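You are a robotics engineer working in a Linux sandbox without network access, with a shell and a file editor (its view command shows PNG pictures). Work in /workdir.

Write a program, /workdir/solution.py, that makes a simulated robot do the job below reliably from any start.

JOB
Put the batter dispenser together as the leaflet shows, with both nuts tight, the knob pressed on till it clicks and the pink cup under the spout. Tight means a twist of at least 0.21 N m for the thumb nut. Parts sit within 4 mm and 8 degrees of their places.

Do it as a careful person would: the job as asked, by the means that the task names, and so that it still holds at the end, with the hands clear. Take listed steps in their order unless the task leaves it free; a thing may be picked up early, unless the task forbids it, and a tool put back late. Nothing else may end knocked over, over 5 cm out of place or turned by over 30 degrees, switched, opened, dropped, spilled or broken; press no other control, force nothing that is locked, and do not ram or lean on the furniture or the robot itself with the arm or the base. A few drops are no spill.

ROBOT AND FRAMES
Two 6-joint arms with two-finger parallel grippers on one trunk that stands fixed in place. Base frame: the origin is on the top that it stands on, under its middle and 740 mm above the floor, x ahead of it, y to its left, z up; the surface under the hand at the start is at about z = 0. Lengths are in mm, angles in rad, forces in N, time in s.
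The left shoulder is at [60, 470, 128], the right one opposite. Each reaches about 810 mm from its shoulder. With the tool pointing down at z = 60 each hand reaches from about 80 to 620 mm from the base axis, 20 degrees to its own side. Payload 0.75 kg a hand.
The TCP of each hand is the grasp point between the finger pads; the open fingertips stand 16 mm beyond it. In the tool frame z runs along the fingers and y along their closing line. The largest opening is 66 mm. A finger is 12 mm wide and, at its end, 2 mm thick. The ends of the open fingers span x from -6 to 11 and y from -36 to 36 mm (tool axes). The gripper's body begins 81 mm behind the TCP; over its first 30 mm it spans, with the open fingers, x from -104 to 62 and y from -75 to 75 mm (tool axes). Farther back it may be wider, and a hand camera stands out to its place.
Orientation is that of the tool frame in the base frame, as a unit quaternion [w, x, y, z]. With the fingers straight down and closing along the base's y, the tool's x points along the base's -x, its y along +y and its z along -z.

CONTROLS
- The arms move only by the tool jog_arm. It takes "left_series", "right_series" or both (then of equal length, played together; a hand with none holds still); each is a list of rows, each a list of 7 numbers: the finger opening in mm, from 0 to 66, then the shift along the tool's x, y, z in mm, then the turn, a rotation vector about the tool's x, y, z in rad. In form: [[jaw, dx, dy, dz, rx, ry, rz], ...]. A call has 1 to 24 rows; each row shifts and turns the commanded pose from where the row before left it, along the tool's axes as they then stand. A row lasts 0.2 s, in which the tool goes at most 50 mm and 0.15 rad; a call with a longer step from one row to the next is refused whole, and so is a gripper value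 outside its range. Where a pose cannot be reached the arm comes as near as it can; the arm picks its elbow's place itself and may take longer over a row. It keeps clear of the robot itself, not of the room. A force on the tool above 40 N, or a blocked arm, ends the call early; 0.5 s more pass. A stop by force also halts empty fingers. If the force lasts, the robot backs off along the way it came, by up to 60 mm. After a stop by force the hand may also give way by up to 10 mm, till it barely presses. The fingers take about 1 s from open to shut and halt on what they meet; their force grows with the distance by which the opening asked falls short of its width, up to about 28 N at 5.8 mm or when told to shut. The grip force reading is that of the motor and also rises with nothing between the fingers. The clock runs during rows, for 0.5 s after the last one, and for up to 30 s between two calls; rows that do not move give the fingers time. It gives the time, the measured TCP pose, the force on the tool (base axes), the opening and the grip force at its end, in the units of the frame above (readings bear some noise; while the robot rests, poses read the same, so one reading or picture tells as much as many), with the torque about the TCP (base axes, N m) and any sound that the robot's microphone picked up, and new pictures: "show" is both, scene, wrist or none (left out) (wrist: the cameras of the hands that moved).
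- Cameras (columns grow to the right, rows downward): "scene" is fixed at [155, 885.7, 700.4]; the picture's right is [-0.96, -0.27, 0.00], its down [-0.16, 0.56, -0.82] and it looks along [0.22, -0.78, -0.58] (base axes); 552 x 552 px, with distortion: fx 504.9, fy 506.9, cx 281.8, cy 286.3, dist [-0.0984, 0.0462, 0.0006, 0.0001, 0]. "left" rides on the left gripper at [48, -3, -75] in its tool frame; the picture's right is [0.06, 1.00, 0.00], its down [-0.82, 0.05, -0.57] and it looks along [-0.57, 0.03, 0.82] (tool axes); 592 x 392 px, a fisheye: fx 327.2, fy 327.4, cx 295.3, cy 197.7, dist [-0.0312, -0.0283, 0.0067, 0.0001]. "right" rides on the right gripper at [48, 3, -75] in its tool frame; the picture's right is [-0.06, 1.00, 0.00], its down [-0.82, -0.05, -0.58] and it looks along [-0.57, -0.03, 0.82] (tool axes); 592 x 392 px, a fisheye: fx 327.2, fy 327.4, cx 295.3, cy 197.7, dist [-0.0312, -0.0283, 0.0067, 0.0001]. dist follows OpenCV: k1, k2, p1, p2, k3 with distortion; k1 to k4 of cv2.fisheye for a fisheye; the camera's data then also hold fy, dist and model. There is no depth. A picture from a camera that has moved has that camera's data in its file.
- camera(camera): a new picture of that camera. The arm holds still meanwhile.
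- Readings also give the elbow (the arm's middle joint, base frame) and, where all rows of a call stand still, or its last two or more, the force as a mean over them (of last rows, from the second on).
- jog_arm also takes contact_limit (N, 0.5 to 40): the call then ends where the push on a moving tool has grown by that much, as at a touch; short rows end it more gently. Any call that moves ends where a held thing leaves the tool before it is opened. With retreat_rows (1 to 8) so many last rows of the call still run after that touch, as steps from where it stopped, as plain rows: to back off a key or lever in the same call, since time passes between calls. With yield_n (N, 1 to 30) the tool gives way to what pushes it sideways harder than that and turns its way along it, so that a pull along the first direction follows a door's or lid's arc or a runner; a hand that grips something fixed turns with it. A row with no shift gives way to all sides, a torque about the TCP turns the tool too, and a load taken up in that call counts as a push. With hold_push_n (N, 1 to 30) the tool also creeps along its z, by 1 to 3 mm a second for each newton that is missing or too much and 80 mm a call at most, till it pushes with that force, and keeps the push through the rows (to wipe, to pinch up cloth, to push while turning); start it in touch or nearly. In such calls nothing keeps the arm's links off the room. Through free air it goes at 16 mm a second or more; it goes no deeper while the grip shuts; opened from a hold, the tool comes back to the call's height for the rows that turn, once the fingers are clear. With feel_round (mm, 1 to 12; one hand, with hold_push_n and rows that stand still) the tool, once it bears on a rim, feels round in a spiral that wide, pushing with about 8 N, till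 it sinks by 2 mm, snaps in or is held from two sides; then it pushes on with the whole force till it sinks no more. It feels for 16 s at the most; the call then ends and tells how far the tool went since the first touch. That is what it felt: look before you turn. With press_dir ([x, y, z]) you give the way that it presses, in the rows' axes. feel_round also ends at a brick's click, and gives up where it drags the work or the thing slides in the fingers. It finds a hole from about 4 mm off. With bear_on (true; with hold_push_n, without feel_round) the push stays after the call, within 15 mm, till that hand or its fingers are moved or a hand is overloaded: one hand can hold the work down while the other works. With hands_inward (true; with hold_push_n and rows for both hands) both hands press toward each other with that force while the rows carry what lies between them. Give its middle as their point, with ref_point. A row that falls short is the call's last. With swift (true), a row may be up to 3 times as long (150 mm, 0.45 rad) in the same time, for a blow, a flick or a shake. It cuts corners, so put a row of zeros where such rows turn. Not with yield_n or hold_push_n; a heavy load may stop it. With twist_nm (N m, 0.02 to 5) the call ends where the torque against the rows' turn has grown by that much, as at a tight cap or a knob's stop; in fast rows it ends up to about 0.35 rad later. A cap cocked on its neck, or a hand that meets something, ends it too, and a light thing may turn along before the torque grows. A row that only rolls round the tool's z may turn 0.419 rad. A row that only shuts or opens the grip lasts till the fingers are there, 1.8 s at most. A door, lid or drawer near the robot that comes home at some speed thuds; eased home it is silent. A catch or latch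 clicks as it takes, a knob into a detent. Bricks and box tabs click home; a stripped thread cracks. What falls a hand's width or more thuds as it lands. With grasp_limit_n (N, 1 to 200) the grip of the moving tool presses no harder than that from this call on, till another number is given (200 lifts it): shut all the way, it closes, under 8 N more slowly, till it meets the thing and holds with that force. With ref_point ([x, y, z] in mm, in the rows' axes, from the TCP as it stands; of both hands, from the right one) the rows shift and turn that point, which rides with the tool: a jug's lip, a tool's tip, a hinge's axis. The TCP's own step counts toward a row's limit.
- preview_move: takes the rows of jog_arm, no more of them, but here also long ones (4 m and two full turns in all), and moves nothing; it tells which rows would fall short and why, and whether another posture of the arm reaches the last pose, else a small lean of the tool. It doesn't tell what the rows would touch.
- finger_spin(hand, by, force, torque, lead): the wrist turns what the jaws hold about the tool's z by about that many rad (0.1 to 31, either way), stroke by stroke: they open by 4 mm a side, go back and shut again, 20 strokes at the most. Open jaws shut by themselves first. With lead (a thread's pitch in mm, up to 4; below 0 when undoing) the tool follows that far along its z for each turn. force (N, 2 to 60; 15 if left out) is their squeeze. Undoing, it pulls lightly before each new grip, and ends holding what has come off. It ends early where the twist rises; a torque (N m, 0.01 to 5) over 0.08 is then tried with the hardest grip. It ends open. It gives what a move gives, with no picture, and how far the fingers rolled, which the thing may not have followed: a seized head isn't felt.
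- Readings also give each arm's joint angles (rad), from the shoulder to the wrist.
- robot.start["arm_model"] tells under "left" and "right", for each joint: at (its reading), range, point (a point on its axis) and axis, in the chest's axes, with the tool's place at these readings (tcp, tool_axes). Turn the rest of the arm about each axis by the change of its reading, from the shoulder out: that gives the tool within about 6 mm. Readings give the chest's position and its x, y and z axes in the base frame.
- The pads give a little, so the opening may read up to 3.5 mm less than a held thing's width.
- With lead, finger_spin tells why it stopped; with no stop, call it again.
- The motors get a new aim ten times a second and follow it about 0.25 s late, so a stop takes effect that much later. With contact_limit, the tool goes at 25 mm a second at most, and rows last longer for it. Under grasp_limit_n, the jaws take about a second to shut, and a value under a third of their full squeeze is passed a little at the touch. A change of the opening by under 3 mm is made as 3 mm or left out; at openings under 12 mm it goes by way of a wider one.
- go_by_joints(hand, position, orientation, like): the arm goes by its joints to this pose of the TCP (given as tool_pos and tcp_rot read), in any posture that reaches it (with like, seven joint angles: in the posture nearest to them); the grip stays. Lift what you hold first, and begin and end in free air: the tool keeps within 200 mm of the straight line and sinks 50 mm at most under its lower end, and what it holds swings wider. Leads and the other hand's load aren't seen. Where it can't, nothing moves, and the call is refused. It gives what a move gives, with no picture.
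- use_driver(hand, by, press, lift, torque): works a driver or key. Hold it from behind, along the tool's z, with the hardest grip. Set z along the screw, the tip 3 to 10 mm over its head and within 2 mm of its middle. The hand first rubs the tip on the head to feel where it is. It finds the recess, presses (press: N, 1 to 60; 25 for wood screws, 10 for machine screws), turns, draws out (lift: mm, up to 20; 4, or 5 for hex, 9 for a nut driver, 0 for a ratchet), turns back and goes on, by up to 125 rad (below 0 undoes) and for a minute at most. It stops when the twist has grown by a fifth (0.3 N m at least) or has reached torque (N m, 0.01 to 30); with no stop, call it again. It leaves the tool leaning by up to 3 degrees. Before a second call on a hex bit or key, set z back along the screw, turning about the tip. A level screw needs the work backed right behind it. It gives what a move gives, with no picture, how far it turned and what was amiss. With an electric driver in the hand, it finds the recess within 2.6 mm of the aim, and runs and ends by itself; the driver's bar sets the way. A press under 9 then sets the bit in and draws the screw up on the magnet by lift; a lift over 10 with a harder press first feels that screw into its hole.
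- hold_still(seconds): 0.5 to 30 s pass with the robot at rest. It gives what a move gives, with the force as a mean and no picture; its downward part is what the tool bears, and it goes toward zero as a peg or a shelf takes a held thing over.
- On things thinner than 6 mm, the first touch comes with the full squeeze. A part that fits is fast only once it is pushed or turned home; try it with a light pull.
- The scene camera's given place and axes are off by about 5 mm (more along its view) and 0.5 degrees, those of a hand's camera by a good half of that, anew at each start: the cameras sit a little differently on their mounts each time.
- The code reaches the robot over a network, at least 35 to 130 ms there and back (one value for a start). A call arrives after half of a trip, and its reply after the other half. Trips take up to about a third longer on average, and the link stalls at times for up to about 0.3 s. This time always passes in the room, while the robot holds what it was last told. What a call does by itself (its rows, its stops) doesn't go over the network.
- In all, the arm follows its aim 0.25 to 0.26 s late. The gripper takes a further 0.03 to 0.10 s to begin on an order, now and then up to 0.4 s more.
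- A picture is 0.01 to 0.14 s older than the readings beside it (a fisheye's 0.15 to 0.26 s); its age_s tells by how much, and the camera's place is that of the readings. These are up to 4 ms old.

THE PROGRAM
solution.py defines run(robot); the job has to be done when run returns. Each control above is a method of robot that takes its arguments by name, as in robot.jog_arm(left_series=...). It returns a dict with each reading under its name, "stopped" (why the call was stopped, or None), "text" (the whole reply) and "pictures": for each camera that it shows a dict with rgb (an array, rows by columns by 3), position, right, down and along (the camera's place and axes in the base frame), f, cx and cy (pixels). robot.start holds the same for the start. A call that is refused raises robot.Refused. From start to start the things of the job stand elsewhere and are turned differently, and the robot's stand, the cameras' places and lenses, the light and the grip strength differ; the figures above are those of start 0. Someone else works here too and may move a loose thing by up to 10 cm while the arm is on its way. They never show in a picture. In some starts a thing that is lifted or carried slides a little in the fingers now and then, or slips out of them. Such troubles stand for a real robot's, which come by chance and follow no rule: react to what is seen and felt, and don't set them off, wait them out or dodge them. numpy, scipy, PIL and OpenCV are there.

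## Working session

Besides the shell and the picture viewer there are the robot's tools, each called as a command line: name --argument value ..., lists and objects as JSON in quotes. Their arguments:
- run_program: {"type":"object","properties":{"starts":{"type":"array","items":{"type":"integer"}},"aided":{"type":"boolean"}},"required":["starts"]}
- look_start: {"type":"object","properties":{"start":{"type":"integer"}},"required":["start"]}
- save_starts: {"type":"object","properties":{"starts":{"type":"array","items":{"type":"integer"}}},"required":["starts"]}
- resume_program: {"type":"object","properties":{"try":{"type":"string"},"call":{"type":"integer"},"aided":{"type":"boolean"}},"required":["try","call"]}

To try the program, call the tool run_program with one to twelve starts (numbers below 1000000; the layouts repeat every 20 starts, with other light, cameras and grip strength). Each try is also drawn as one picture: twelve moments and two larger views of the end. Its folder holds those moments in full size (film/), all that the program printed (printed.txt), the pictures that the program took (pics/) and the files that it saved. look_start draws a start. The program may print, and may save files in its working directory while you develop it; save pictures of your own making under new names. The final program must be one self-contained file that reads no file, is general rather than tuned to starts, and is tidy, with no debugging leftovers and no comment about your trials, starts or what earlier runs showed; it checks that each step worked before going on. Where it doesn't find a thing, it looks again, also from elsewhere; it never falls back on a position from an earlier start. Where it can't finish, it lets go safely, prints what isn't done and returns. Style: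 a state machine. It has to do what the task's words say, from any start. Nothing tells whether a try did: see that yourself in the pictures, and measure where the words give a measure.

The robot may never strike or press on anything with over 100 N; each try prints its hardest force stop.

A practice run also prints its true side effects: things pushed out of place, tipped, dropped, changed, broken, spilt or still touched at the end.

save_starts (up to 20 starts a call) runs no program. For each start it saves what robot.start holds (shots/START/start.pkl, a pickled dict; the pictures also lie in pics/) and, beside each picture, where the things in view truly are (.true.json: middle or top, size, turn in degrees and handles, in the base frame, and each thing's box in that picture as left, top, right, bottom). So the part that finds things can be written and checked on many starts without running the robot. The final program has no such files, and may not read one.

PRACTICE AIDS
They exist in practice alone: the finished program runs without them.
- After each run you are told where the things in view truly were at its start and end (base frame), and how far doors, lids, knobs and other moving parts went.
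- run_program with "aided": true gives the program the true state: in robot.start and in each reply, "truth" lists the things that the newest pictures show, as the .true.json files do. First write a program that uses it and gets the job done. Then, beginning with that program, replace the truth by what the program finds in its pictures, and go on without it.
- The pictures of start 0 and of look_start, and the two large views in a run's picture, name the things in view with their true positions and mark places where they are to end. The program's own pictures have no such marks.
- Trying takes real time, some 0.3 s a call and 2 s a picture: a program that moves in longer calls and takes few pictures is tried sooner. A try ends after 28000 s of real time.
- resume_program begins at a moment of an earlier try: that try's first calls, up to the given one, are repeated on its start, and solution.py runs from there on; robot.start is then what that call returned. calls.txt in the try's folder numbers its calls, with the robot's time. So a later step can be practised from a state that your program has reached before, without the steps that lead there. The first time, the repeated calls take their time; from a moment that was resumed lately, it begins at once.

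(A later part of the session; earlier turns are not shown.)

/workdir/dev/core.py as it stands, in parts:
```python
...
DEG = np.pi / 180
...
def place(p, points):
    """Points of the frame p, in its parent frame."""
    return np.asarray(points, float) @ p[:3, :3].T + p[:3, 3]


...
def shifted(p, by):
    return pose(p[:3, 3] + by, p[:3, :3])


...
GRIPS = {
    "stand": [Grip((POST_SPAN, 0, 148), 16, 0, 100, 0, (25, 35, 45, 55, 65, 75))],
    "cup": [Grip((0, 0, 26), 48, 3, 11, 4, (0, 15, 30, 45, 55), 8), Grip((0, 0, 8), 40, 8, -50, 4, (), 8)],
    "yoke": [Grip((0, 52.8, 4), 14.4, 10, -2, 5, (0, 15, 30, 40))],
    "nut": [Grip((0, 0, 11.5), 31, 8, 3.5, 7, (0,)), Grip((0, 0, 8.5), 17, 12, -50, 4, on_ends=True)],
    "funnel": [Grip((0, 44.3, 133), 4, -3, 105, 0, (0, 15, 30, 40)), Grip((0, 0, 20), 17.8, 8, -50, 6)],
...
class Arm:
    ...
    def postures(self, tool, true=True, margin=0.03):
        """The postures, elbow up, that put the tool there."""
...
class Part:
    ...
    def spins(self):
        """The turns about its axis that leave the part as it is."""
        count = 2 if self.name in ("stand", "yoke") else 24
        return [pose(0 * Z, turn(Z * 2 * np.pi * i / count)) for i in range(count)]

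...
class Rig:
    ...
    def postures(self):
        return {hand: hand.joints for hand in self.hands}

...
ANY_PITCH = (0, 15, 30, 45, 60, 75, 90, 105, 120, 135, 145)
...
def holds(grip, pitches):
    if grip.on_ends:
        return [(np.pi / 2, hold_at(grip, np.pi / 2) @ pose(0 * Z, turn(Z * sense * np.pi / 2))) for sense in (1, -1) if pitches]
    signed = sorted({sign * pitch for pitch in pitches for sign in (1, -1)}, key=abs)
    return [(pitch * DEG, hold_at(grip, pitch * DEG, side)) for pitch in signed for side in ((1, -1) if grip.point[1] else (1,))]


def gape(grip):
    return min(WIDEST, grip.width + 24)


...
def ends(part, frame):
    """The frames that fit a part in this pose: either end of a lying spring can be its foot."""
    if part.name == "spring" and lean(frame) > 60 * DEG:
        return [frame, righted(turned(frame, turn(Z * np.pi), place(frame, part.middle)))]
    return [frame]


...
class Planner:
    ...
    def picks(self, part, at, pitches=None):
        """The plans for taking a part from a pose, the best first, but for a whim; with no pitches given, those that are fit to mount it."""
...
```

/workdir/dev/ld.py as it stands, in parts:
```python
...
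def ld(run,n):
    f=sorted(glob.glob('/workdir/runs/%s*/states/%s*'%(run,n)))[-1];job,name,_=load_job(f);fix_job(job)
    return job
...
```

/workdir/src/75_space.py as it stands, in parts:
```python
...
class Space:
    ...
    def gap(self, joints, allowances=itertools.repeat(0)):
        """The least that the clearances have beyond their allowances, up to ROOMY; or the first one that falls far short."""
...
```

```bash
cd /workdir; cat src/80_plans.py
```

```text
# ------------------------------------------------------------------------------ plans

APPROACH, HOVER, LIFT, STRAY = 45.0, 16.0, 40.0, 8.0
ANY_PITCH = (0, 15, 30, 45, 60, 75, 90, 105, 120, 135, 145)
LYING = dict(knob=[90], nut=[38, 90], cup=[78], funnel=[66], spring=[90], rod=[90], yoke=[0])

# A hold is the tool's pose in the part's frame. Spin turns the part's goal about its axis.
Plan = collections.namedtuple("Plan", "cost hand grip hold spin", defaults=[np.eye(4)])


def hold_at(grip, pitch, side=1, heading=0.0):
    rotation = facing(heading, pitch)
    point = np.array(grip.point, float) * [1, side, 1]
    position = point - rotation @ [2 * abs(np.sin(pitch)), 0, grip.depth]
    lowest = place(pose(position, rotation), [(-3, 0, FINGERTIP), (8, 0, FINGERTIP)])[:, 2].min()
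    return pose(position + Z * max(grip.low - lowest, 0) * (abs(pitch) < 1.3), rotation)


def holds(grip, pitches):
    if grip.on_ends:
        return [(np.pi / 2, hold_at(grip, np.pi / 2) @ pose(0 * Z, turn(Z * sense * np.pi / 2))) for sense in (1, -1) if pitches]
    signed = sorted({sign * pitch for pitch in pitches for sign in (1, -1)}, key=abs)
    return [(pitch * DEG, hold_at(grip, pitch * DEG, side)) for pitch in signed for side in ((1, -1) if grip.point[1] else (1,))]


def gape(grip):
    return min(WIDEST, grip.width + 24)


def release_gape(grip):
    return min(WIDEST, grip.width + 16)


def backed(tool, distance):
    return tool @ pose(-distance * Z)


def righted(frame):
    """The frame spun about its z so that its y lies level."""
    level = frame[2, :3]
    return frame @ pose(0 * Z, turn(Z * np.arctan2(level[1], level[0])))


def ends(part, frame):
    """The frames that fit a part in this pose: either end of a lying spring can be its foot."""
    if part.name == "spring" and lean(frame) > 60 * DEG:
        return [frame, righted(turned(frame, turn(Z * np.pi), place(frame, part.middle)))]
    return [frame]


def resting(part, spot, rotation=np.eye(3)):
    """The pose in which a part with this rotation lies on a spot."""
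    frame = pose(spot - rotation @ part.middle, rotation)
    return shifted(frame, Z * (spot[2] - place(frame, part.skin)[:, 2].min()))


class Planner:
    """Chooses grasps, routes and viewpoints from what the world model holds."""

    def __init__(self, rig, board):
        self.rig, self.world, self.board = rig, rig.world, board
        self.dice, self.whim = np.random.default_rng(0), 0.0

    def skins(self, skip=()):
        return [place(part.pose_at(self.rig.postures()), part.skin) for part in self.world.parts if part not in skip]

    def space(self, hand, opening=None, skip=(), alone=False, extra=()):
        held = [part for part in self.world.parts if part.holder is hand]
        obstacles, other = self.skins(held + list(skip)) + list(extra), self.rig.other(hand)
        if not alone:
            obstacles.append(arm_skin(other.links(other.joints), other.opening))
        load = place(held[0].frame, held[0].skin) if held and held[0] not in skip else None
        return Space(hand, self.board, obstacles, hand.opening if opening is None else opening, load)

    @staticmethod
    def best(space, options, margins):
        """Of (key, tool poses) options, the most comfortable one with room: (cost, key), or None."""
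        ranked = []
        for key, tools in options:
            costs = [min(map(discomfort, space.hand.postures(tool, margin=0.08)), default=np.inf) for tool in (tools[0], tools[-1])]
            ranked.append((np.mean(costs), key, tools))
        found = []
        for cost, key, tools in sorted(ranked, key=lambda option: option[0]):
            if cost > min([total for total, _ in found], default=50):
                break
            path = space.along(tools, margins)
            if path:
                found.append((cost + 0.05 * max(12 - space.gap(path[0]), 0) + 0.1 * max(3 - space.gap(path[-1]), 0), key))
        return min(found, key=lambda option: option[0], default=None)

    def pick_up(self, space, part, at, hold, most):
        """The best turn of a hold about the part's axis for taking it, raised by most at most: (cost, hold), or None."""
        for rise in np.linspace(0, most, 1 + int(np.ceil(most / 3))):
            options = []
            for spin in part.spins():
                tool = shifted(at @ spin @ hold, rise * Z)
                if tool[2, 2] < -0.15 and abs(tool[2, 1]) < 0.5 and space.hand.postures(shifted(tool, LIFT * Z)):
                    options.append((inverse(at) @ tool, [backed(tool, APPROACH), backed(tool, APPROACH / 2), tool]))
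            found = self.best(space, options, (7, 2, 1.5))
            if found or not options:
                return found and (found[0] + 0.05 * rise, found[1])
        return None

    def set_down(self, space, part, mouth, seat, hold):
        """The best spin of a part's goal for bringing it there: (cost, spin), or None."""
        options = []
        for spin in part.spins():
            first, last = mouth @ spin @ hold, seat @ spin @ hold
            if last[2, 2] < 0.05 and abs(last[2, 1]) < 0.5:
                options.append((spin, [shifted(first, HOVER * Z), blend(first, last, 0.5), backed(last, APPROACH), last]))
        return self.best(space, options, (6, 2, 7, 1.5))

    def picks(self, part, at, pitches=None):
        """The plans for taking a part from a pose, the best first, but for a whim; with no pitches given, those that are fit to mount it."""
        found = []
        for hand, (rank, grip) in itertools.product(self.rig.hands, enumerate(GRIPS[part.name])):
            space = self.space(hand, gape(grip), [part], True, [place(at, part.skin)])
            for pitch, hold in holds(grip, pitches or grip.pitches):
                pick = self.pick_up(space, part, at, hold, grip.rise)
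                if pick:
                    cost = pick[0] + 0.5 * pitch ** 2 + 0.3 * (pitch < 0) + rank + self.whim * self.dice.random()
                    found.append(Plan(cost, hand, grip, pick[1]))
        return sorted(found, key=lambda pick: pick.cost)

    def transfer(self, part, picks, mouth, seat):
        """The best of the picks for bringing a part to a seat, or None."""
        plans, spaces = [], functools.cache(lambda hand, grip: self.space(hand, release_gape(grip), [part], True, [place(seat, part.skin)]))
        for pick in picks:
            put = all(plan.cost > pick.cost for plan in plans) and self.set_down(spaces(pick.hand, pick.grip), part, mouth, seat, pick.hold)
            if put:
                plans.append(pick._replace(cost=pick.cost + put[0], spin=put[1]))
        return min(plans, key=lambda plan: plan.cost, default=None)

    def putting_by(self, part, picks, rest):
        return self.transfer(part, picks[:8], shifted(rest, (LIFT - HOVER) * Z), rest)

    def free_spots(self, part, near, rotation=np.eye(3), keep_off=()):
        """Places on the board, or on the table before it, where a part with this rotation has room round it, the nearest first."""
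        grid = place(self.board.frame, np.array([(x, y, BOARD_TOP * (x > -BOARD_HALF[0])) for x in range(-275, 126, 25) for y in range(-325, 326, 25)]))
        shadows = grid[:, None] + (part.skin[::1 + len(part.skin) // 150] - part.middle) @ rotation.T
        x, y, _ = local(self.board.frame, shadows).T
        level = ((abs(x) < BOARD_HALF[0] - 14) & (abs(y) < BOARD_HALF[1] - 14)).all(0) | (x < -BOARD_HALF[0] - 34).all(0)
        points = np.vstack(self.skins([part, self.board]) + FIXTURES + list(keep_off)
                           + [place(self.board.frame, solid.skin(8)) for solid in self.board.solids[1:]])
        grid, room = grid[level], cKDTree(points[:, :2]).query(shadows[level][..., :2])[0].min(1)
        order = np.argsort(norm(grid - near) - 2 * np.minimum(room, 75))
        return grid[order][room[order] > 26]

    def relay(self, part, picks, near, onward, keep_off=()):
        """A plan and a pose for standing a part on the board such that onward(pose) holds, if possible all round that pose too; or None."""
        fallback = None
        for spot in self.free_spots(part, near, keep_off=keep_off)[:30] if picks else ():
            rest = resting(part, spot)
            plan = self.putting_by(part, picks, rest)
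            if plan and onward(rest):
                if all(onward(shifted(rest, STRAY * way)) for way in (X, Y, -X, -Y)):
                    return plan, rest
                fallback = fallback or (plan, rest)
        return fallback

    def lay_down(self, part, picks, near, onward):
        """A plan and a pose for laying a part on its side, or a little short of that, such that onward(pose on its side) holds; or None."""
        spots = functools.cache(lambda tilt, heading: self.free_spots(part, near, turn(Z * heading) @ turn(Y * tilt * DEG))[:30:3])
        for short, tilt, rank, heading in itertools.product((0, 10), LYING[part.name] if picks else (), range(10), np.arange(0, 360, 30) * DEG):
            for spot in spots(tilt, heading)[rank:rank + 1]:
                lying, rest = [resting(part, spot, turn(Z * heading) @ turn(Y * (tilt + more) * DEG)) for more in (0, short)]
                plan = self.putting_by(part, picks, rest)
                if plan and onward(lying):
                    return plan, rest
        return None

    def clear_share(self, hand, eye, focus, parts, radius):
        """How much of the parts' outlines near the focus an eye would see."""
        shares, postures = [], self.rig.postures()
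        for part in parts:
            points = part.outline(part.pose_at(postures), eye, 0.02)[0]
            points = points[norm(points - focus) < radius]
            if len(points):
                shares.append(self.world.in_sight(hand, eye, points, part, postures, self.rig.openings()).mean())
        return (min(shares) + np.mean(shares)) / 2 if shares else 1.0

    def viewpoint(self, hand, focus, parts, avoid=(), distances=(165, 210, 280), slopes=(12, 25, 40, 60), radius=30.0):
        """A posture whose camera sees much of the parts near the focus, from a new side: (score, posture)."""
        space, options = self.space(hand, WIDEST), []
        for heading, slope, distance in itertools.product(np.arange(0, 360, 20) * DEG, slopes, distances):
            rotation = facing(heading, (55 - slope) * DEG)
            sight = rotation @ hand.mount[:3, 2]
            tool = pose(focus - distance * sight - rotation @ hand.mount[:3, 3], rotation)
            joints = min(hand.postures(tool, margin=0.1), key=discomfort, default=None)
            if joints is not None and joints[2] > 0.4 and abs(joints[4]) > 0.25:
                fresh = min([norm(np.cross(sight, unit(focus - eye))) for eye in avoid], default=1)
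                merit = (0.25 + fresh) * min(distances) / distance * np.exp(-0.15 * discomfort(joints) - 0.002 * abs(slope - slopes[1]))
                options.append((merit, joints, focus - distance * sight))
        found = []
        for merit, joints, eye in sorted(options, key=lambda option: -option[0]):
            if len(found) > 24 or merit < max([score for score, _ in found], default=0):
                break
            if space.gap(joints) > 30:
                found.append((merit * self.clear_share(hand, eye, focus, parts, radius), joints))
        return max(found, key=lambda option: option[0], default=(0, None))
```

```bash
cd /workdir; cat src/90_job.py; sed -n 1,200p src/30_parts.py | grep -n -A25 "^Grip\|^GRIPS"
```

```text
# -------------------------------------------------------------------------------- the job

# A part meets its guide with its foot at mouth, and ends with it at seat on its base. It has to be
# lined up to within play; once it is less than caught above its seat, the guide keeps it on its way.
Step = collections.namedtuple("Step", "label name guide mouth base seat play caught")
STEPS = (
    Step("the cup in the ring", "cup", "stand", (0, 0, 34), "stand", (0, 0, 26), 0.7, 4),
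    Step("the yoke on the posts", "yoke", "stand", (0, 0, STUD_TOP), "stand", (0, 0, POST_TOP), 0.5, 18),
    Step("the first nut tight", "nut", "stand", (POST_SPAN, 0, STUD_TOP), "stand", (POST_SPAN, 0, 168), 0.6, 10),
    Step("the second nut tight", "nut", "stand", (-POST_SPAN, 0, STUD_TOP), "stand", (-POST_SPAN, 0, 168), 0.6, 10),
    Step("the funnel in the yoke", "funnel", "yoke", (0, 0, 12), "yoke", (0, 0, YOKE_THICKNESS - FLANGE), 4, 22),
    Step("the rod in the funnel", "rod", "funnel", (0, 0, FUNNEL_TOP), "funnel", (0, 0, 0.5), 2.5, 20),
    Step("the spring over the rod", "spring", "rod", (0, 0, ROD_TOP), "rod", (0, 0, COLLAR_TOP), 0.8, 70),
    Step("the lid on the funnel", "lid", "rod", (0, 0, ROD_TOP), "funnel", (0, 0, FUNNEL_TOP - LID_SKIRT), 0.6, 12),
    Step("the knob pressed on", "knob", "rod", (0, 0, ROD_TOP), "rod", (0, 0, ROD_TOP - 10), 0.6, 6),
)
RELEASE_HEIGHT, FUNNEL_SHOULDER = dict(nut=7.0, spring=22.0), 17.0
# At what height, or else at what push, the lowering of a part ends. Yoke and spring would turn in the pads under a firm push.
LOWERING = dict(nut=(-2.5, 12), knob=(-2.5, 12), yoke=(9, 4), spring=(1, 5))
THREAD_PITCH, LIGHT_GRIP, TIGHT, TWIST_AIM, PAD_MIDDLE = 1.25, 8, 0.21, 0.38, 2.0
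SEARCH_ORDER = ("stand", "leaflet", "lid", "yoke", "funnel", "cup", "knob", "rod", "nut", "nut", "spring")
WORKPLACE, PATIENCE = np.array([300.0, 0, 0]), 10


class Job(Worker):
    """The state machine: each state is a method that returns the next state."""

    def __init__(self, robot):
        super().__init__(robot)
        self.stock = [Part(name) for name in SEARCH_ORDER]
        self.named = {part.name: part for part in self.stock}
        self.stand, self.mounted = self.named["stand"], {}
        self.step = self.part = self.plan = self.rest = self.origin = self.taken_from = self.passage = None
        self.counts, self.eyes, self.stand_ready, self.at_guide = collections.Counter(), [], False, False
        self.idle_twists, self.tightness = {hand: [0.05] for hand in self.rig.hands}, dict.fromkeys(STEPS[2:4], 0.0)
        self.nut_bears, self.clicks_before = False, 0

    def advance(self, state):
        try:
            return state()
        except Exception as trouble:
            print("Trouble in %s: %s" % (state.__name__, trouble))
            log("TROUBLE", trouble, "" if isinstance(trouble, Trouble) else "BUG " + __import__("traceback").format_exc())
            if state == self.give_up:
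                return self.report
            return self.recover if self.count("troubles") <= PATIENCE else self.give_up

    def count(self, what):
        """Counts one more of something within the present step."""
        self.counts[what, len(self.mounted)] += 1
        return self.counts[what, len(self.mounted)]

    def mouth(self):
        guide, seat = self.named[self.step.guide].frame, self.seat()
        return pose(place(guide, self.step.mouth), swing(seat[:3, 2], guide[:3, 2]) @ seat[:3, :3])

    def seat(self, step=None):
        step = step or self.step
        return self.named[step.base].frame @ pose(step.seat)

    def built(self):
        return [self.stand] + list(self.mounted.values())

    def mates(self):
        names = (self.step.guide, self.step.base) + ("yoke",) * (self.step.name in ("nut", "rod")) + ("lid",) * (self.step.name == "knob")
        return [self.named[name] for name in dict.fromkeys(names)]

    def seating(self, step, part):
        """How far a part lies beside and above its seat, and how far it leans."""
        off = inverse(self.seat(step)) @ part.pose_at(self.rig.postures())
        askew = abs(np.arcsin(off[1, 0])) * POST_SPAN if part.name == "yoke" else 0
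        return norm(off[:2, 3]) + askew, off[2, 3], lean(off)

    def seated(self, step, part):
        beside, above, tilt = self.seating(step, part)
        return beside < 3.5 and abs(above) < 3 and tilt < 7 * DEG

    def caught(self):
        beside, above, tilt = self.seating(self.step, self.part)
        return beside < max(4.5, 4 * self.step.play) and -4 < above < self.step.caught and tilt < 10 * DEG

    def put_on_seat(self, step, part, height=0.0):
        self.world.attach(part, self.named[step.base], pose(step.seat + height * Z), spread(0.4, 0.25, 0.002, 0.003))

    def shake_assembly(self, slide):
        """Allows for a slide of the stand, and for the play of the parts on it."""
        self.world.loosen_together(self.built(), spread(slide, 0, 0, slide / 150))
        for part in self.mounted.values():
            self.world.loosen_together([part], spread(0.1, 0.03, 0.005 * (part.name == "rod")))

    # ---- finding things

    def survey(self):
        """Looks over the table for all that is unknown or no longer in its place."""
        lost = self.board.frame is not None and any(part.frame is None for part in self.stock)
        views = self.look_round(LOOKOUTS + FURTHER_LOOKOUTS * lost, self.count("surveys") - 1)
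        if not self.finder.find_board(views):
            raise Trouble("the board is not in sight")
        if self.stand.frame is not None:
            self.shake_assembly(3)
        if self.stand.frame is None or not self.follow(views, self.built() + [self.board], spread(0, 0, 0), spread(6, 0, 0, 0.05)):
            self.find_assembly(views)
        for part in self.stock:
            if part not in self.built() and (part.frame is None or self.world.support(views, part)[0] < SEEN):
                self.finder.find(views, part)
        if self.part and self.part.frame is None:
            self.finder.find_propped(views, self.part, self.seat())
        for part in self.stock:
            if part.frame is None and part.grip:
                self.seek(views, part)
        return self.next_step

    def find_assembly(self, views):
        """Finds the stand anew, and the mounted parts with it."""
        for part in self.built():
            self.world.lose(part)
        if not self.finder.find(views, self.stand):
            raise Trouble("the stand is not in sight")
        self.level(self.stand)
        self.stand_ready = self.stand_ready and bool(self.mounted)
        for _ in range(2):
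            for step, part in self.mounted.items():
                self.put_on_seat(step, part)
            self.world.fit(views, self.built())
            if STEPS[2] not in self.mounted or self.world.support(views, self.mounted[STEPS[2]])[0] > 0.35:
                break
            self.world.put(self.stand, self.stand.frame @ self.stand.spins()[1], spread(1, 0.2, 0.001, 0.005))

    def next_step(self):
        self.step = next((step for step in STEPS if step not in self.mounted), None)
        if self.step is None:
            return self.review
        if not self.stand_ready:
            return self.ready_stand
        if self.at_guide:
            return self.search_guide
        loose = [part for part in self.stock if part.name == self.step.name and part not in self.mounted.values()]
        part = min([part for part in loose if part.frame is not None], default=None,
                   key=lambda part: norm(part.centre() - self.mouth()[:3, 3]))
        self.part = part or loose[0]
        if part is None or not self.inspect(part):
            raise Trouble("the %s is not in sight" % self.step.name)
        return self.assess

    def search_guide(self):
        """Looks whether a part that was lost sight of at its guide has stayed there. A nut that is seen elsewhere may be the other one."""
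        part, views, guesses = self.part, [], [(0, shifted(self.seat(), height * Z)) for height in range(0, 21, 4)]
        if part.frame is not None and not self.caught():
            views = self.close_looks(part)
            if views and self.finder.refind(views, part):
                guesses.append((-1 * (part.name == "nut"), part.frame))
        self.put_on_seat(self.step, part, 3)
        views += self.close_looks(part)
        self.shake_assembly(2)
        self.world.fit(views, self.mates(), searches=(5,))
        guesses += [(-0.1, frame) for _, frame in self.finder.poses_at(views, part, self.seat()[:3, 3])]
        if not self.finder.choose(views, part, guesses, (4,)):
            raise Trouble("the %s is not in sight" % part.name)
        self.at_guide = self.seating(self.step, part)[0] < 15 and self.seating(self.step, part)[1] > -15
        return self.assess if self.at_guide else self.next_step

    def assess(self):
        if self.step.name == "nut" and self.caught():
            return self.return_to_nut
        if self.seated(self.step, self.part) and (self.step.name != "knob" or self.rig.clicks > self.clicks_before):
            return self.step_done
        return self.choose_grasp

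    # ---- the stand

    def ready_stand(self):
        """Sees to it that the stand is level, with all feet on the board, and within reach of both hands."""
        if not self.inspect(self.stand):
            raise Trouble("the stand is not where it was")
        log("stand", describe(self.stand.frame), "reach %.0f" % out_of_reach(self.rig, self.stand.frame))
        frame = self.stand.frame
        fine = out_of_reach(self.rig, frame) < 5 and lean(frame) < 2 * DEG and insets(self.board, frame).min() > 0
        passage = None if fine or self.count("stand plans") > 9 else stand_passage(self.planner, self.stand)
        if passage is None:
            self.stand_ready = True
            return self.next_step
        self.passage, holds, in_way = passage
        log("site", describe(self.passage[-1]), len(self.passage), [part.name for part in in_way])
        if in_way:
            self.part = in_way[0]
            return self.clear_site
        self.park(*self.rig.hands)
        self.carry(self.stand, self.passage, holds)
        return self.survey

    def clear_site(self):
        part, planner = self.part, self.planner
        if not self.inspect(part):
            raise Trouble("the %s is not where it was" % part.name)
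        keep_off = list(place_each(self.passage, self.stand.skin[::3]))
        found = planner.relay(part, planner.picks(part, part.frame, ANY_PITCH), part.centre(), np.any, keep_off)
        if found is None:
            raise Trouble("there is no way to move the %s" % part.name)
        self.plan, self.rest = found
        return self.pick

    # ---- fetching a part

    def mounting_plan(self, picks):
        return self.planner.transfer(self.part, picks, self.mouth(), shifted(self.seat(), RELEASE_HEIGHT.get(self.step.name, 0) * Z))

    def direct_plan(self, at):
        plan = self.mounting_plan(self.planner.picks(self.part, at))
        return plan and (plan, None)

    def stand_up_plan(self, at):
        if self.part.name not in SMALL:
            return None
        return self.planner.relay(self.part, self.planner.picks(self.part, at, ANY_PITCH), WORKPLACE, self.direct_plan)

    def lay_down_plan(self, at):
        if self.part.name not in LYING or (self.part.name in SMALL and lean(at) < 50 * DEG):
            return None
        picks = self.planner.picks(self.part, at, ANY_PITCH)
        return self.planner.lay_down(self.part, picks, WORKPLACE, self.stand_up_plan if self.part.name == "nut" else self.direct_plan)

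    def choose_grasp(self):
        """Plans to mount the part, or else to set it down where it can be taken better. Repeated troubles make it vary the grasp."""
        part, self.planner.whim = self.part, 0.4 * np.clip(self.counts["troubles", len(self.mounted)] - 1, 0, 3)
        for way in (self.direct_plan, self.stand_up_plan, self.lay_down_plan):
            found = [(*plan, at) for at in ends(part, part.frame) for plan in [way(at)] if plan]
            if found:
                self.plan, self.rest, at = min(found, key=lambda option: option[0].cost)
                if at is not part.frame:
                    self.world.put(part, at, spread(1, 1, 0.01))
                log("plan", self.plan.hand.name, "%.2f" % self.plan.cost, "pitch %.0f" % (angle_between(self.plan.hold[:3, 2], -Z) / DEG), None if self.rest is None else self.rest[:3, 3])
                return self.pick
        self.world.lose(part)
        raise Trouble("there is no way to take the %s" % part.name)

    def pick(self):
        part, hand = self.part, self.plan.hand
        part.grip, self.origin, self.taken_from = self.plan.grip, part.frame, part.frame @ self.plan.hold
        self.grasp(part, hand, self.plan.hold)
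        if part.name == "knob" and self.stand_ready and self.caught():
            self.eyes = [hand]
            return self.press
        self.rise(hand, LIFT)
        self.follow_load(part, [hand])
        return self.approach if self.rest is None else self.put_by

    def put_by(self):
        self.stand_on_board(self.part, self.rest @ self.plan.spin)
        self.at_guide = False
        if self.count("relays") > 8:
            raise Trouble("the %s does not stay as it is put" % self.part.name)
        return self.next_step

    # ---- putting it in its place

    def watch_load(self, slide=0.7):
        self.shake_assembly(slide)
        views = self.follow_load(self.part, self.eyes, self.mates())
        sights = [self.world.support([view], mate) for mate in self.mates() for view in views]
        if not any(support > SEEN and count > 25 for support, count in sights):
            self.rest = self.origin
            raise Trouble("the stand is not where it was")

    def hover(self, frame, tolerance):
        part = self.part
        self.rig.settle(part.holder, frame @ self.plan.spin @ inverse(part.frame), part.frame[:3, 3], tolerance, 0.02 * tolerance, 10)
        log("   lined up", describe(inverse(frame @ self.plan.spin) @ part.holder.now() @ part.frame))

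    def approach(self):
        """Brings the part right over its guide, under the eyes of both hands; each new try aims a little aside."""
        part, hand, tries, self.at_guide = self.part, self.plan.hand, self.count("approaches") - 1, True
        self.reach(hand, shifted(self.mouth() @ self.plan.spin, HOVER * Z) @ inverse(part.frame))
        eye = self.watch([self.rig.other(hand)], self.mouth()[:3, 3] + 8 * Z, [part] + self.mates(),
                         [place(hand.now(), hand.mount[:3, 3])], radius=max(part.reach, 25))
        self.eyes, aside = [hand] + [eye] * bool(eye), turn(Z * 2.4 * tries) @ X * 1.2 * (tries > 1)
        for height in (7.0, 2.0) if self.step.play < 2 else (5.0,):
            self.watch_load()
            self.hover(shifted(self.mouth(), height * Z + aside), self.step.play * (1 + (height > 6)))
        return self.insert

    def insert(self):
        step, part, hand = self.step, self.part, self.plan.hand
        mouth, end = self.mouth(), shifted(self.seat(), RELEASE_HEIGHT.get(step.name, 0) * Z)
        mouth[:2, 3] = place(hand.now(), part.frame[:3, 3])[:2]
        guided = 0 if step.name == "spring" else step.caught - RELEASE_HEIGHT.get(step.name, 0)
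        if step.name == "funnel":
            mouth = shifted(end, (FUNNEL_SHOULDER + 2) * Z)
            self.rig.glide(hand, shifted(mouth, 6 * Z) @ self.plan.spin @ inverse(part.frame), 10)
            self.watch_load()
            self.hover(shifted(self.seat(), (FUNNEL_SHOULDER + 3) * Z), 0.5)
        self.lower(part, mouth @ self.plan.spin, end @ self.plan.spin, guided, *LOWERING.get(step.name, (1,)))
        if step.name in ("nut", "lid", "knob") and self.seating(step, part)[1] > self.mouth()[2, 3] - self.seat()[2, 3] - 3:
            self.rig.push(hand, 5, 6, feel_round=3)
            if step.name == "lid":
                self.lower(part, self.mouth() @ self.plan.spin, end @ self.plan.spin, guided, 1)
        self.watch_load(2)
        log("   seating", np.array(self.seating(step, part)) / [1, 1, DEG])
        if not self.caught():
            raise Trouble("the %s does not go on" % part.name)
        return {"nut": self.start_nut, "knob": self.press}.get(step.name, self.release)

    def release(self):
        self.let_go(self.plan.hand, release_gape(self.part.grip))
        return self.check

    def seen_on_seat(self, views, step, part, others):
        self.put_on_seat(step, part)
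        self.world.loosen_together([part], spread(0, 0, 0.02 * (part.name == "rod")))
        seen = self.follow(views, [part] + others, spread(0.5, 0.3, 0.003, 0.003), spread(4, 5, 0.1, 0.05))
        log("check", part.name, round(seen, 2), np.array(self.seating(step, part)) / [1, 1, DEG])
        return seen and self.seated(step, part)

    def check(self):
        """Makes sure that the part has ended on its seat."""
        step, part, views = self.step, self.part, self.look(self.eyes)
        self.shake_assembly(1.5)
        truth_line(self, part.name, "stand")
        if not self.seen_on_seat(views, step, part, self.mates()):
            raise Trouble("the %s is not seen on its seat" % part.name)
        return self.step_done

    def step_done(self):
        self.mounted[self.step], self.clicks_before, self.at_guide = self.part, self.rig.clicks, False
        if self.part.name != "rod":
            self.put_on_seat(self.step, self.part)
        return self.next_step

    # ---- the nuts

    def start_nut(self):
        """Frees the room for the first stroke, which is made with the nut held fast and bearing on its stud."""
        hand = self.plan.hand
        self.park(self.rig.other(hand))
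        self.eyes, self.nut_bears, self.tightness[self.step], at = [hand], False, 0.0, hand.now() @ self.part.frame
        self.lower(self.part, shifted(at, 10 * Z), at, 10, -6)
        self.put_on_seat(self.step, self.part, RELEASE_HEIGHT["nut"])
        return self.stroke

    def return_to_nut(self):
        """Takes up a nut that is on its stud already."""
        picks = self.planner.picks(self.part, self.part.frame)
        if not picks:
            raise Trouble("there is no way to take the nut")
        self.plan, hand, self.at_guide = picks[0], picks[0].hand, True
        self.park(self.rig.other(hand))
        self.close_in(self.part, hand, self.plan.hold)
        self.eyes, self.nut_bears, self.tightness[self.step] = [hand], False, 0.0
        return self.regrip

    def roll_room(self, hand, sense):
        """How far the hand can roll round the nut in this sense."""
        space, step = self.planner.space(hand, release_gape(self.part.grip), [self.part]), -np.eye(6)[5] * hand.side * sense
        least = min(space.gap(hand.joints) - 0.5, 0)
        return next(angle for angle in np.arange(0, 7, 0.1) for joints in [hand.joints + (angle + 0.1) * step]
                    if joints[5] * step[5] > 2.85 or space.gap(joints) < (least if angle < 0.5 else 0))

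    def nut_height(self):
        return max(self.seating(self.step, self.part)[1], 0)

    def twist(self, hand):
        """The twist on the nut: the reading, less what the wrist needs to turn freely."""
        return hand.twist - max(np.median(self.idle_twists[hand]), 0.03)

    def stroke(self):
        """Runs the nut down with a grip so light that it slips when the nut bears; then the twist rises, or the hand rolls aside."""
        hand, height = self.plan.hand, self.nut_height()
        room = self.roll_room(hand, 1)
        while room > 0.05 and not self.nut_bears:
            angle, before = min(room, max((height - 2) / THREAD_PITCH * 2 * np.pi, 0.7 if height > 1 else 0.35)), hand.now()
            self.rig.roll(hand, angle)
            room, height = room - angle, height - THREAD_PITCH * angle / (2 * np.pi)
            self.put_on_seat(self.step, self.part, max(height, 0))
            log("   stroke %.2f twist %.2f height %.1f" % (angle, hand.twist, height), hand.force, (hand.now() - before)[:3, 3], local(hand.now(), self.seat()[:3, 3]), hand.opening)
            if height > 1.5:
                self.idle_twists[hand].append(hand.twist)
            else:
                self.nut_bears = self.twist(hand) > 0.08 or norm((hand.now() - before)[:2, 3]) > 2 or height < -0.6
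        return self.regrip

    def nut_hold(self):
        """The tool's pose round the nut on its stud, at the roll that it has now."""
        axis, now = self.seat(), self.plan.hand.now()
        return pose(place(axis, (self.nut_height() + 22) * Z), swing(now[:3, 2], -axis[:3, 2]) @ now[:3, :3])

    def regrip(self):
        """Opens, rolls back and centres the fingers on the nut again."""
        part, hand, rig = self.part, self.plan.hand, self.rig
        if self.count("regrips") % 24 == 0:
            raise Trouble("the nut does not run down")
        rig.set_jaws([hand], release_gape(part.grip))
        if norm((hand.now() - self.nut_hold())[:3, 3]) > 3.5:
            rig.settle(hand, shifted(self.nut_hold(), 2 * Z), 10 * Z, 2, 0.06, 4)
        room, views = self.roll_room(hand, -1), []
        for _ in range(2):
            rig.roll(hand, -room / 2)
            views.append(rig.picture(hand))
        height = self.nut_height()
        self.shake_assembly(2)
        self.world.loosen(hand, 8 * hand.UNREST)
        self.put_on_seat(self.step, part, height)
        if not self.follow(views, self.mates() + [part], spread(0, 0, 0)) or self.world.support(views, part)[0] < 0.35:
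            raise Trouble("the nut is not seen on its stud")
        log("   nut", describe(inverse(self.seat()) @ part.frame), "hand", describe(inverse(self.nut_hold()) @ hand.now()), "stand", self.stand.frame[:3, 3])
        rig.settle(hand, self.nut_hold() @ pose(-PAD_MIDDLE * X * self.nut_bears), 10 * Z, 0.6)
        rig.relax(hand)
        rig.set_jaws([hand], 0, part.grip.force if self.nut_bears else LIGHT_GRIP)
        if not self.grips(hand, part):
            raise Trouble("the fingers missed the nut")
        return self.tighten if self.nut_bears else self.stroke

    def tighten(self):
        """Turns on with the full grip, in small steps, till the twist stays high. The grip is renewed once the fingers stray.
        The aim lies well over what is asked, because of the wrist's friction; it is lowered where the fingers keep slipping."""
        hand, step, twists, start = self.plan.hand, self.step, [0.1], self.plan.hand.now()
        room = self.roll_room(hand, 1)
        while room > 0.15 and len(twists) < 30 and norm((hand.now() - start)[:2, 3]) < 3.5 and self.tightness[step] < TWIST_AIM:
            angle = 0.04 if twists[-1] > 0.08 else 0.12
            self.rig.roll(hand, angle)
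            room -= angle
            twists.append(self.twist(hand))
            self.tightness[step] = max(self.tightness[step], np.mean(twists[-3:]))
            log("     twist %.2f" % twists[-1], hand.force, local(hand.now(), self.seat()[:3, 3]), hand.opening)
        log("   twists", np.round(100 * np.array(twists)))
        slips = self.count("firm grips") - 1 if self.tightness[step] > TIGHT else 0
        self.nut_bears = np.mean(twists[-3:]) > 0.08 or self.tightness[step] > TIGHT
        return self.release if self.tightness[step] >= max(TWIST_AIM - 0.04 * slips, 1.25 * TIGHT) else self.regrip

    # ---- the knob

    def press(self):
        for force in (18, 24, 30, 30):
            if self.rig.clicks == self.clicks_before:
                self.rig.push(self.plan.hand, force, 24)
                log("   press", force, self.rig.clicks, np.array(self.seating(self.step, self.part)))
        if self.rig.clicks == self.clicks_before:
            raise Trouble("the knob does not click")
        return self.release

    # ---- trouble, and the end

    def recover(self):
        """Frees the hands, or gets a part that is still held ready for another try."""
        for hand in self.rig.hands:
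            part = self.load(hand)
            if part and not self.grips(hand, part):
                self.world.lose(part)
            elif part and not (self.stand_ready and part.name in ("nut", "knob") and self.caught()):
                self.rise(hand, self.depth_in_guide(part) + 25)
                return self.try_again if self.refind_load(part) and self.rest is None else self.put_down
            if hand.jaw < WIDEST or self.planner.space(hand, WIDEST).gap(hand.joints) < 15:
                self.let_go(hand, hand.jaw or hand.last_gape)
        return self.survey

    def depth_in_guide(self, part):
        """How far a held part has to be drawn up till its foot is out of its guide."""
        foot = local(self.mouth(), place(part.holder.now(), part.frame[:3, 3]))
        return max(-foot[2], 0) * (self.at_guide and norm(foot[:2]) < 45)

    def as_held(self):
        return [Plan(0, self.part.holder, self.part.grip, inverse(self.part.frame))]

    def try_again(self):
        """Plans anew for the part as it now sits in the fingers; after some tries, or if it sits badly, it is taken afresh."""
        plan = self.count("retries") % 4 and self.mounting_plan(self.as_held())
        if not plan:
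            return self.put_down
        self.plan = plan
        return self.approach

    def put_down(self):
        """Puts a held part back where it came from, or on a free place, or else with the hand where it took it."""
        part, planner, held = self.part, self.planner, self.as_held()
        plan = planner.putting_by(part, held, self.origin)
        plan, rest = (plan, self.origin) if plan else planner.relay(part, held, place(part.holder.now(), 0 * Z), np.any) or (None, None)
        if plan is None:
            plan, rest = held[0], self.taken_from @ part.frame
            rest[2, 3] += max(place(self.origin, part.skin)[:, 2].min() - place(rest, part.skin)[:, 2].min(), 0)
        self.stand_on_board(part, rest @ plan.spin)
        self.at_guide = False
        return self.survey

    def review(self):
        """Looks whether the parts that lie loose in the dispenser are still in place."""
        if self.count("reviews") < 3:
            for step in (STEPS[0], STEPS[7]):
                part = self.mounted[step]
                views = self.close_looks(part)
                self.shake_assembly(1.5)
                if views and not self.seen_on_seat(views, step, part, [self.named[step.base]]):
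                    del self.mounted[step]
                    return self.next_step
        return self.finish

    def give_up(self):
        for hand in self.rig.hands:
            if self.load(hand) and self.grips(hand, self.load(hand)):
                self.put_down()
            elif hand.jaw == 0:
                self.let_go(hand, hand.last_gape)
        return self.finish

    def finish(self):
        self.park(*self.rig.hands)
        return self.report

    def report(self):
        missing = [step.label for step in STEPS if step not in self.mounted]
        print("Twist measured on the nuts: %.2f and %.2f N m." % tuple(self.tightness.values()))
        print("Not done: " + ", ".join(missing) if missing else "The dispenser is put together.")


def run(robot):
    job = Job(robot)
    state = job.survey
    while state:
        state = job.advance(state)
17:Grip = collections.namedtuple("Grip", "point width depth low rise pitches force on_ends", defaults=[(), 200, False])
18:GRIPS = {
19-    "stand": [Grip((POST_SPAN, 0, 148), 16, 0, 100, 0, (25, 35, 45, 55, 65, 75))],
20-    "cup": [Grip((0, 0, 26), 48, 3, 11, 4, (0, 15, 30, 45, 55), 8), Grip((0, 0, 8), 40, 8, -50, 4, (), 8)],
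21-    "yoke": [Grip((0, 52.8, 4), 14.4, 10, -2, 5, (0, 15, 30, 40))],
22-    "nut": [Grip((0, 0, 11.5), 31, 8, 3.5, 7, (0,)), Grip((0, 0, 8.5), 17, 12, -50, 4, on_ends=True)],
23-    "funnel": [Grip((0, 44.3, 133), 4, -3, 105, 0, (0, 15, 30, 40)), Grip((0, 0, 20), 17.8, 8, -50, 6)],
24-    "rod": [Grip((0, 0, 168), 8, 2, 140, 13, (15, 30, 45, 60, 75, 90))] + [Grip((0, 0, height), 8, 2, -50, 13) for height in (125, 72, 14)],
25-    "spring": [Grip((0, 0, 18), 14.6, 7, 7, 8, (20, 30, 40, 50, 60, 75, 90)), Grip((0, 0, 10), 14.6, 9, 0, 6, (50, 60, 75, 90)),
26-               Grip((0, 0, 14), 25, 12, -50, 3, (), 3, True)],
27-    "lid": [Grip((0, 0, 22), 26, 8, 14.5, 0, (15, 25, 35, 45))],
28-    "knob": [Grip((0, 0, 17), 30, 6, 7, 8, (0, 15, 25, 35, 45, 55)), Grip((0, 0, 12.5), 25, 12, -50, 4, on_ends=True)],
29-}
30-
31-
32-def tube(bore, radius, height, at):
33-    return Lathe([(bore, 0), (radius, 0), (radius, height), (bore, height), (bore, 0)], at)
34-
35-
36-def board_solids():
37-    holders = [tube(6.7, 16.6, 26.6, (100, -185, BOARD_TOP)), tube(9.3, 20, 27.8, (60, -300, BOARD_TOP)), tube(0, 3.7, 8, (-20, -185, BOARD_TOP))]
38-    strips = [Slab((4, 30, 6), (x, 286, BOARD_TOP + 6)) for x in (-77, 47)]
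39-    return [Slab(np.r_[BOARD_HALF, BOARD_TOP / 2], BOARD_TOP / 2 * Z, 1)] + holders + strips
40-
41-
42-def leaflet_solids():
43-    prop = Hull([(x, y, z) for x, z in ((2, 2), (2, 294), (165, 90)) for y in (-208, 208)])
```

```bash
cd /workdir; cat > /tmp/t1.py <<'E'
exec(open('/workdir/dev/ld.py').read())
import time
j=ld('063_start1318','1243_choose_grasp')
print([k for k in j.__dict__])
p=j.part
print(p.name,np.round(p.frame,2))
pl=j.planner
for f in ends(p,p.frame):
    t=time.time()
    a=pl.picks(p,f);print('mount picks',len(a),time.time()-t)
    a=pl.picks(p,f,ANY_PITCH);print('any picks',len(a),time.time()-t)
    for x in a[:8]: print(x.cost,x.hand.name,x.grip,np.round((f@x.hold)[:3,2],2))
E
OMP_NUM_THREADS=1 python3 /tmp/t1.py
```

```text
['world', 'board', 'rig', 'finder', 'planner', 'stock', 'named', 'stand', 'mounted', 'step', 'part', 'plan', 'rest', 'origin', 'taken_from', 'passage', 'counts', 'eyes', 'stand_ready', 'at_guide', 'idle_twists', 'tightness', 'nut_bears', 'clicks_before']
spring [[ -0.   -1.    0.1 374.4]
 [  0.   -0.1  -1.  -10.4]
 [  1.   -0.    0.   17.2]
 [  0.    0.    0.    1. ]]
mount picks 0 1.0833675861358643
any picks 0 3.0569210052490234
mount picks 0 1.1045682430267334
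any picks 0 3.0820112228393555
```

```bash
cd /workdir; cat src/75_space.py; cat > /tmp/t1.py <<'E'
exec(open('/workdir/dev/ld.py').read())
import time
j=ld('063_start1318','1243_choose_grasp')
p=j.part;pl=j.planner;f=p.frame
print(np.round(j.stand.frame,2))
for hand in j.rig.hands:
  for grip in GRIPS['spring']:
    space=pl.space(hand,gape(grip),[p],True,[place(f,p.skin)])
    rows=[]
    for pitch,hold in holds(grip,ANY_PITCH):
        for spin in p.spins():
          for rise in (0,grip.rise):
            tool=shifted(f@spin@hold,rise*Z)
            if tool[2,2]<-0.15 and abs(tool[2,1])<0.5:
                qs=hand.postures(tool,margin=0.08)
                if qs:
                    g=max(space.gap(q) for q in qs)
                    rows.append((round(g,1),round(pitch/DEG),rise,np.round(tool[:3,2],2),np.round(tool[:3,0],2)))
    rows.sort(key=lambda r:-r[0]);print(hand.name,grip.point,grip.on_ends,len(rows))
    for r in rows[:3]:print('   ',r)
E
OMP_NUM_THREADS=1 python3 /tmp/t1.py
```

```text
# ------------------------------------------------------------------------- free space

ROOMY, TALLEST, CEILING = 50.0, 215.0, 680.0
FIXTURES = [tube(0, radius, height, (x, y, 0)).skin(20) for x, y, radius, height in
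            ((60, 470, 105, 25), (60, -470, 105, 25), (60, 470, 65, 120), (60, -470, 65, 120), (0, 0, 60, 90))]
FIXTURES.append(place(pose(70 * Z, turn(-0.33 * Y)), tube(0, 45, 700, 0 * Z).skin(25)))
BOX_EDGES = HAND_BODY[2].skin(20)


def ground(board, points, edge=0.0):
    """Height of the board or the table; before the board is found, of all that may stand there."""
    if board.frame is None:
        return np.where(abs(points[:, 1]) < 420, TALLEST, 90.0) * (points[:, 0] > 130)
    return BOARD_TOP * (abs(local(board.frame, points)[:, :2]) < BOARD_HALF + edge).all(1)


def clutter(board, points):
    """Height of the clutter beside the board, and of the wall behind it."""
    x, y, _ = (0 * points if board.frame is None else local(board.frame, points)).T
    return np.where(x > 380, CEILING, np.where(y < -420, 90.0, -ROOMY))


def discomfort(joints):
    """Grows toward the joints' limits and the postures in which the arm moves badly."""
    ends = np.minimum(joints - JOINT_RANGE[:, 0], JOINT_RANGE[:, 1] - joints)
    near = np.r_[0.35 - ends, 0.75 - joints[2], joints[2] - 2.2, 0.6 - abs(joints[4])].clip(0)
    return 0.3 * abs(joints[3]) + 0.12 * abs(joints[5]) + 8 * near @ near


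class Space:
    """What one arm, with its load, has to keep clear of."""

    def __init__(self, hand, board, obstacles, opening, load=None):
        self.hand, self.board, self.fingers = hand, board, finger_hulls(round(opening))
        points = np.vstack(FIXTURES + obstacles)
        self.points = points[points[:, 2] > ground(board, points, -2) + 1.5]
        sparse = self.points[::5]
        self.sparse = sparse[norm(sparse[:, :2] - hand.shoulder()[:2]) > 110]
        self.corners = np.vstack([hull.corners for hull in self.fingers + HAND_BODY])
        self.spare = np.where(self.corners[:, 2] < -60, 5.0, 0.0)
        self.load = None if load is None else cKDTree(load)
        if load is not None:
            self.corners = np.vstack([self.corners, load[::7]])
            self.spare = np.pad(self.spare, (0, len(load[::7])))
        self.low, self.high = self.corners.min(0) - ROOMY, self.corners.max(0) + ROOMY

    def clearances(self, joints):
        """The clearances of the room, the arm itself and the things in this posture, one by one and the cheapest first."""
        frames = self.hand.links(joints)
        shoulder, elbow, wrist = [frame[:3, 3] for frame in frames[1:4]]
        corners, near = place(frames[6], self.corners), local(frames[6], self.points)
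        for height in (ground, clutter):
            yield (corners[:, 2] - height(self.board, corners) - self.spare).min()
        yield min(CEILING - max(corners[:, 2].max(), elbow[2]), 4 * (norm((wrist - shoulder)[:2]) - 138))
        yield min(5 * (segment_gap(place(frames[6], BOX_EDGES), elbow, wrist).min() - 28), segment_gap(corners, shoulder, elbow).min() - LINK_RADII[0])
        yield min(segment_gap(self.sparse, a, b).min() - radius for a, b, radius in zip((shoulder, elbow), (elbow, wrist), LINK_RADII))
        near = near[((near > self.low) & (near < self.high)).all(1)]
        for hulls, spare in ((self.fingers, 0), (HAND_BODY, 5)):
            yield min(hull.gap(near).min() for hull in hulls) - spare if len(near) else ROOMY
        yield self.load.query(near, distance_upper_bound=ROOMY)[0].min() - 2 if self.load and len(near) else ROOMY

    def gap(self, joints, allowances=itertools.repeat(0)):
        """The least that the clearances have beyond their allowances, up to ROOMY; or the first one that falls far short."""
        least = ROOMY
        for clearance, allowance in zip(self.clearances(joints), allowances):
            least = min(least, clearance - allowance)
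            if least < -10:
                break
        return least

    def along(self, tools, margins):
        """Postures through the tool poses that keep their margins, or None."""
        path, like = [], None
        for tool in tools:
            options = self.hand.postures(tool, margin=0.08)
            joints = min(options, key=discomfort if like is None else functools.partial(travel, like), default=None)
            if joints is None or joints[2] < 0.35 or abs(joints[4]) < 0.25 or (path and abs(joints - like).max() > 0.6):
                return None
            path, like = path + [joints], joints
        return path if all(self.gap(joints) > margin for joints, margin in zip(path, np.broadcast_to(margins, len(path)))) else None

    def route(self, start, goal):
        """Waypoints to the goal, if need be by way of the home posture; or None."""
        route, home = self.search(start, goal, 24, 0.08) or self.search(start, goal, 14, 0.03), self.hand.home
        if route is None and min(travel(start, home), travel(goal, home)) > 40 and self.gap(home) > 14:
            legs = self.route(start, home), self.route(home, goal)
            route = legs[0] + legs[1] if all(legs) else None
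        return route

    def search(self, start, goal, margin, widening):
        """Waypoints that keep the margin, which shrinks only toward ends that lie nearer to things; or None.
        A clearance that is lacking at an end is excused near that end alone, and excuses no other."""
        ends = np.array([start, goal])
        gaps = np.array([list(self.clearances(end)) for end in ends]) - 1.5
        gaps = np.minimum(gaps, gaps.min(1, keepdims=True).clip(2))

        def spare(joints):
            ways = travel(ends, joints)[:, None]
            return self.gap(joints, (gaps.clip(0) + (gaps + 0.15 * ways).clip(max=0) + widening * ways).min(0).clip(max=margin))

        def passable(a, b):
            share, length = 0.0, travel(a, b) + 1e-6
            while share < 1:
                room = spare(a + (b - a) * share)
                if room < 0:
                    return False
                share += max(room, 9) / length
            return True

        if passable(start, goal):
            return [goal]
        dice, nodes = np.random.default_rng(0), [start, goal, self.hand.home, *self.hand.trail]
        for end, rise in itertools.product((start, goal), (40, 90, 160)):
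            tool = self.hand.tool(end)
            ways = [Z, -tool[:3, 2]] + [unit(aside + Z / 2) for aside in (X, Y, -X, -Y) if rise < 100]
            ways = [self.hand.posture_near(shifted(tool, way * rise), end) for way in ways]
            nodes += [joints for joints in ways + [end - np.eye(6)[1] * rise / 400] if joints is not None]
        verdicts = {}
        for spread in (0.15, 0.3, 0.45):
            nodes += [start + (goal - start) * dice.random() + dice.normal([0, -spread, 0, 0, 0, 0], spread) for _ in range(24)]
            inside = [(joints > JOINT_RANGE[:, 0] + 0.1).all() and (joints < JOINT_RANGE[:, 1] - 0.1).all() for joints in nodes]
            usable = np.array([i < 2 or (inside[i] and spare(joints) >= 0) for i, joints in enumerate(nodes)])
            lengths = (travel(np.array(nodes)[:, None], np.array(nodes)) + 60) * np.outer(usable, usable)
            for _ in range(150):
                for edge in [edge for edge, good in verdicts.items() if not good]:
                    lengths[edge] = 0
                before, chain = shortest_path(lengths, indices=0, return_predecessors=True)[1], [1]
                while chain[0] > 0:
                    chain.insert(0, before[chain[0]])
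                if chain[0] < 0:
                    break
                for edge in zip(chain, chain[1:]):
                    if edge not in verdicts:
                        verdicts[edge] = passable(nodes[edge[0]], nodes[edge[1]])
                    if not verdicts[edge]:
                        break
                else:
                    return [nodes[i] for i in chain[1:]]
        return None


[[ -0.2  -1.   -0.  293.5]
 [  1.   -0.2   0.   -4.4]
 [ -0.   -0.    1.   12.4]
 [  0.    0.    0.    1. ]]
left (0, 0, 18) False 90
    (np.float64(-4.6), 135, 8, array([-0.1, -0.7, -0.7]), array([-0.3,  0.7, -0.7]))
    (np.float64(-5.0), 145, 8, array([-0.1, -0.8, -0.6]), array([-0.3,  0.5, -0.8]))
    (np.float64(-6.3), -105, 8, array([-0.5, -0.3, -0.8]), array([ 0.2, -0.9,  0.2]))
left (0, 0, 10) False 92
    (np.float64(-4.5), -120, 6, array([-0.2, -0.5, -0.8]), array([ 0.2, -0.8,  0.5]))
    (np.float64(-5.2), 135, 6, array([-0.1, -0.7, -0.7]), array([-0.3,  0.7, -0.7]))
    (np.float64(-5.8), 120, 6, array([-0.2, -0.5, -0.8]), array([-0.2,  0.8, -0.5]))
left (0, 0, 14) True 24
    (np.float64(-11.4), 90, 3, array([ 0.9,  0.1, -0.5]), array([-0.5, -0.1, -0.9]))
    (np.float64(-14.4), 90, 0, array([ 0.9,  0.1, -0.5]), array([-0.5, -0.1, -0.9]))
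    (np.float64(-23.6), 90, 3, array([ 0., -0., -1.]), array([1. , 0.1, 0. ]))
right (0, 0, 18) False 132
    (np.float64(-3.5), 60, 8, array([-0.3,  0.5, -0.8]), array([0. , 0.9, 0.5]))
    (np.float64(-3.5), -60, 8, array([-0.3,  0.5, -0.8]), array([-0. , -0.9, -0.5]))
    (np.float64(-3.5), -75, 8, array([-0.3,  0.2, -0.9]), array([ 0.1, -1. , -0.2]))
right (0, 0, 10) False 132
    (np.float64(-3.7), -75, 6, array([-0.3,  0.2, -0.9]), array([ 0.1, -1. , -0.2]))
    (np.float64(-3.7), 75, 6, array([-0.3,  0.2, -0.9]), array([-0.1,  1. ,  0.2]))
    (np.float64(-4.0), 60, 6, array([-0.3,  0.5, -0.8]), array([0. , 0.9, 0.5]))
right (0, 0, 14) True 28
    (np.float64(0.0), 90, 3, array([-0.3, -0. , -1. ]), array([-1. , -0.1,  0.3]))
    (np.float64(-1.3), 90, 0, array([-0.3, -0. , -1. ]), array([-1. , -0.1,  0.3]))
    (np.float64(-11.4), 90, 3, array([ 0.9,  0.1, -0.5]), array([-0.5, -0.1, -0.9]))
```

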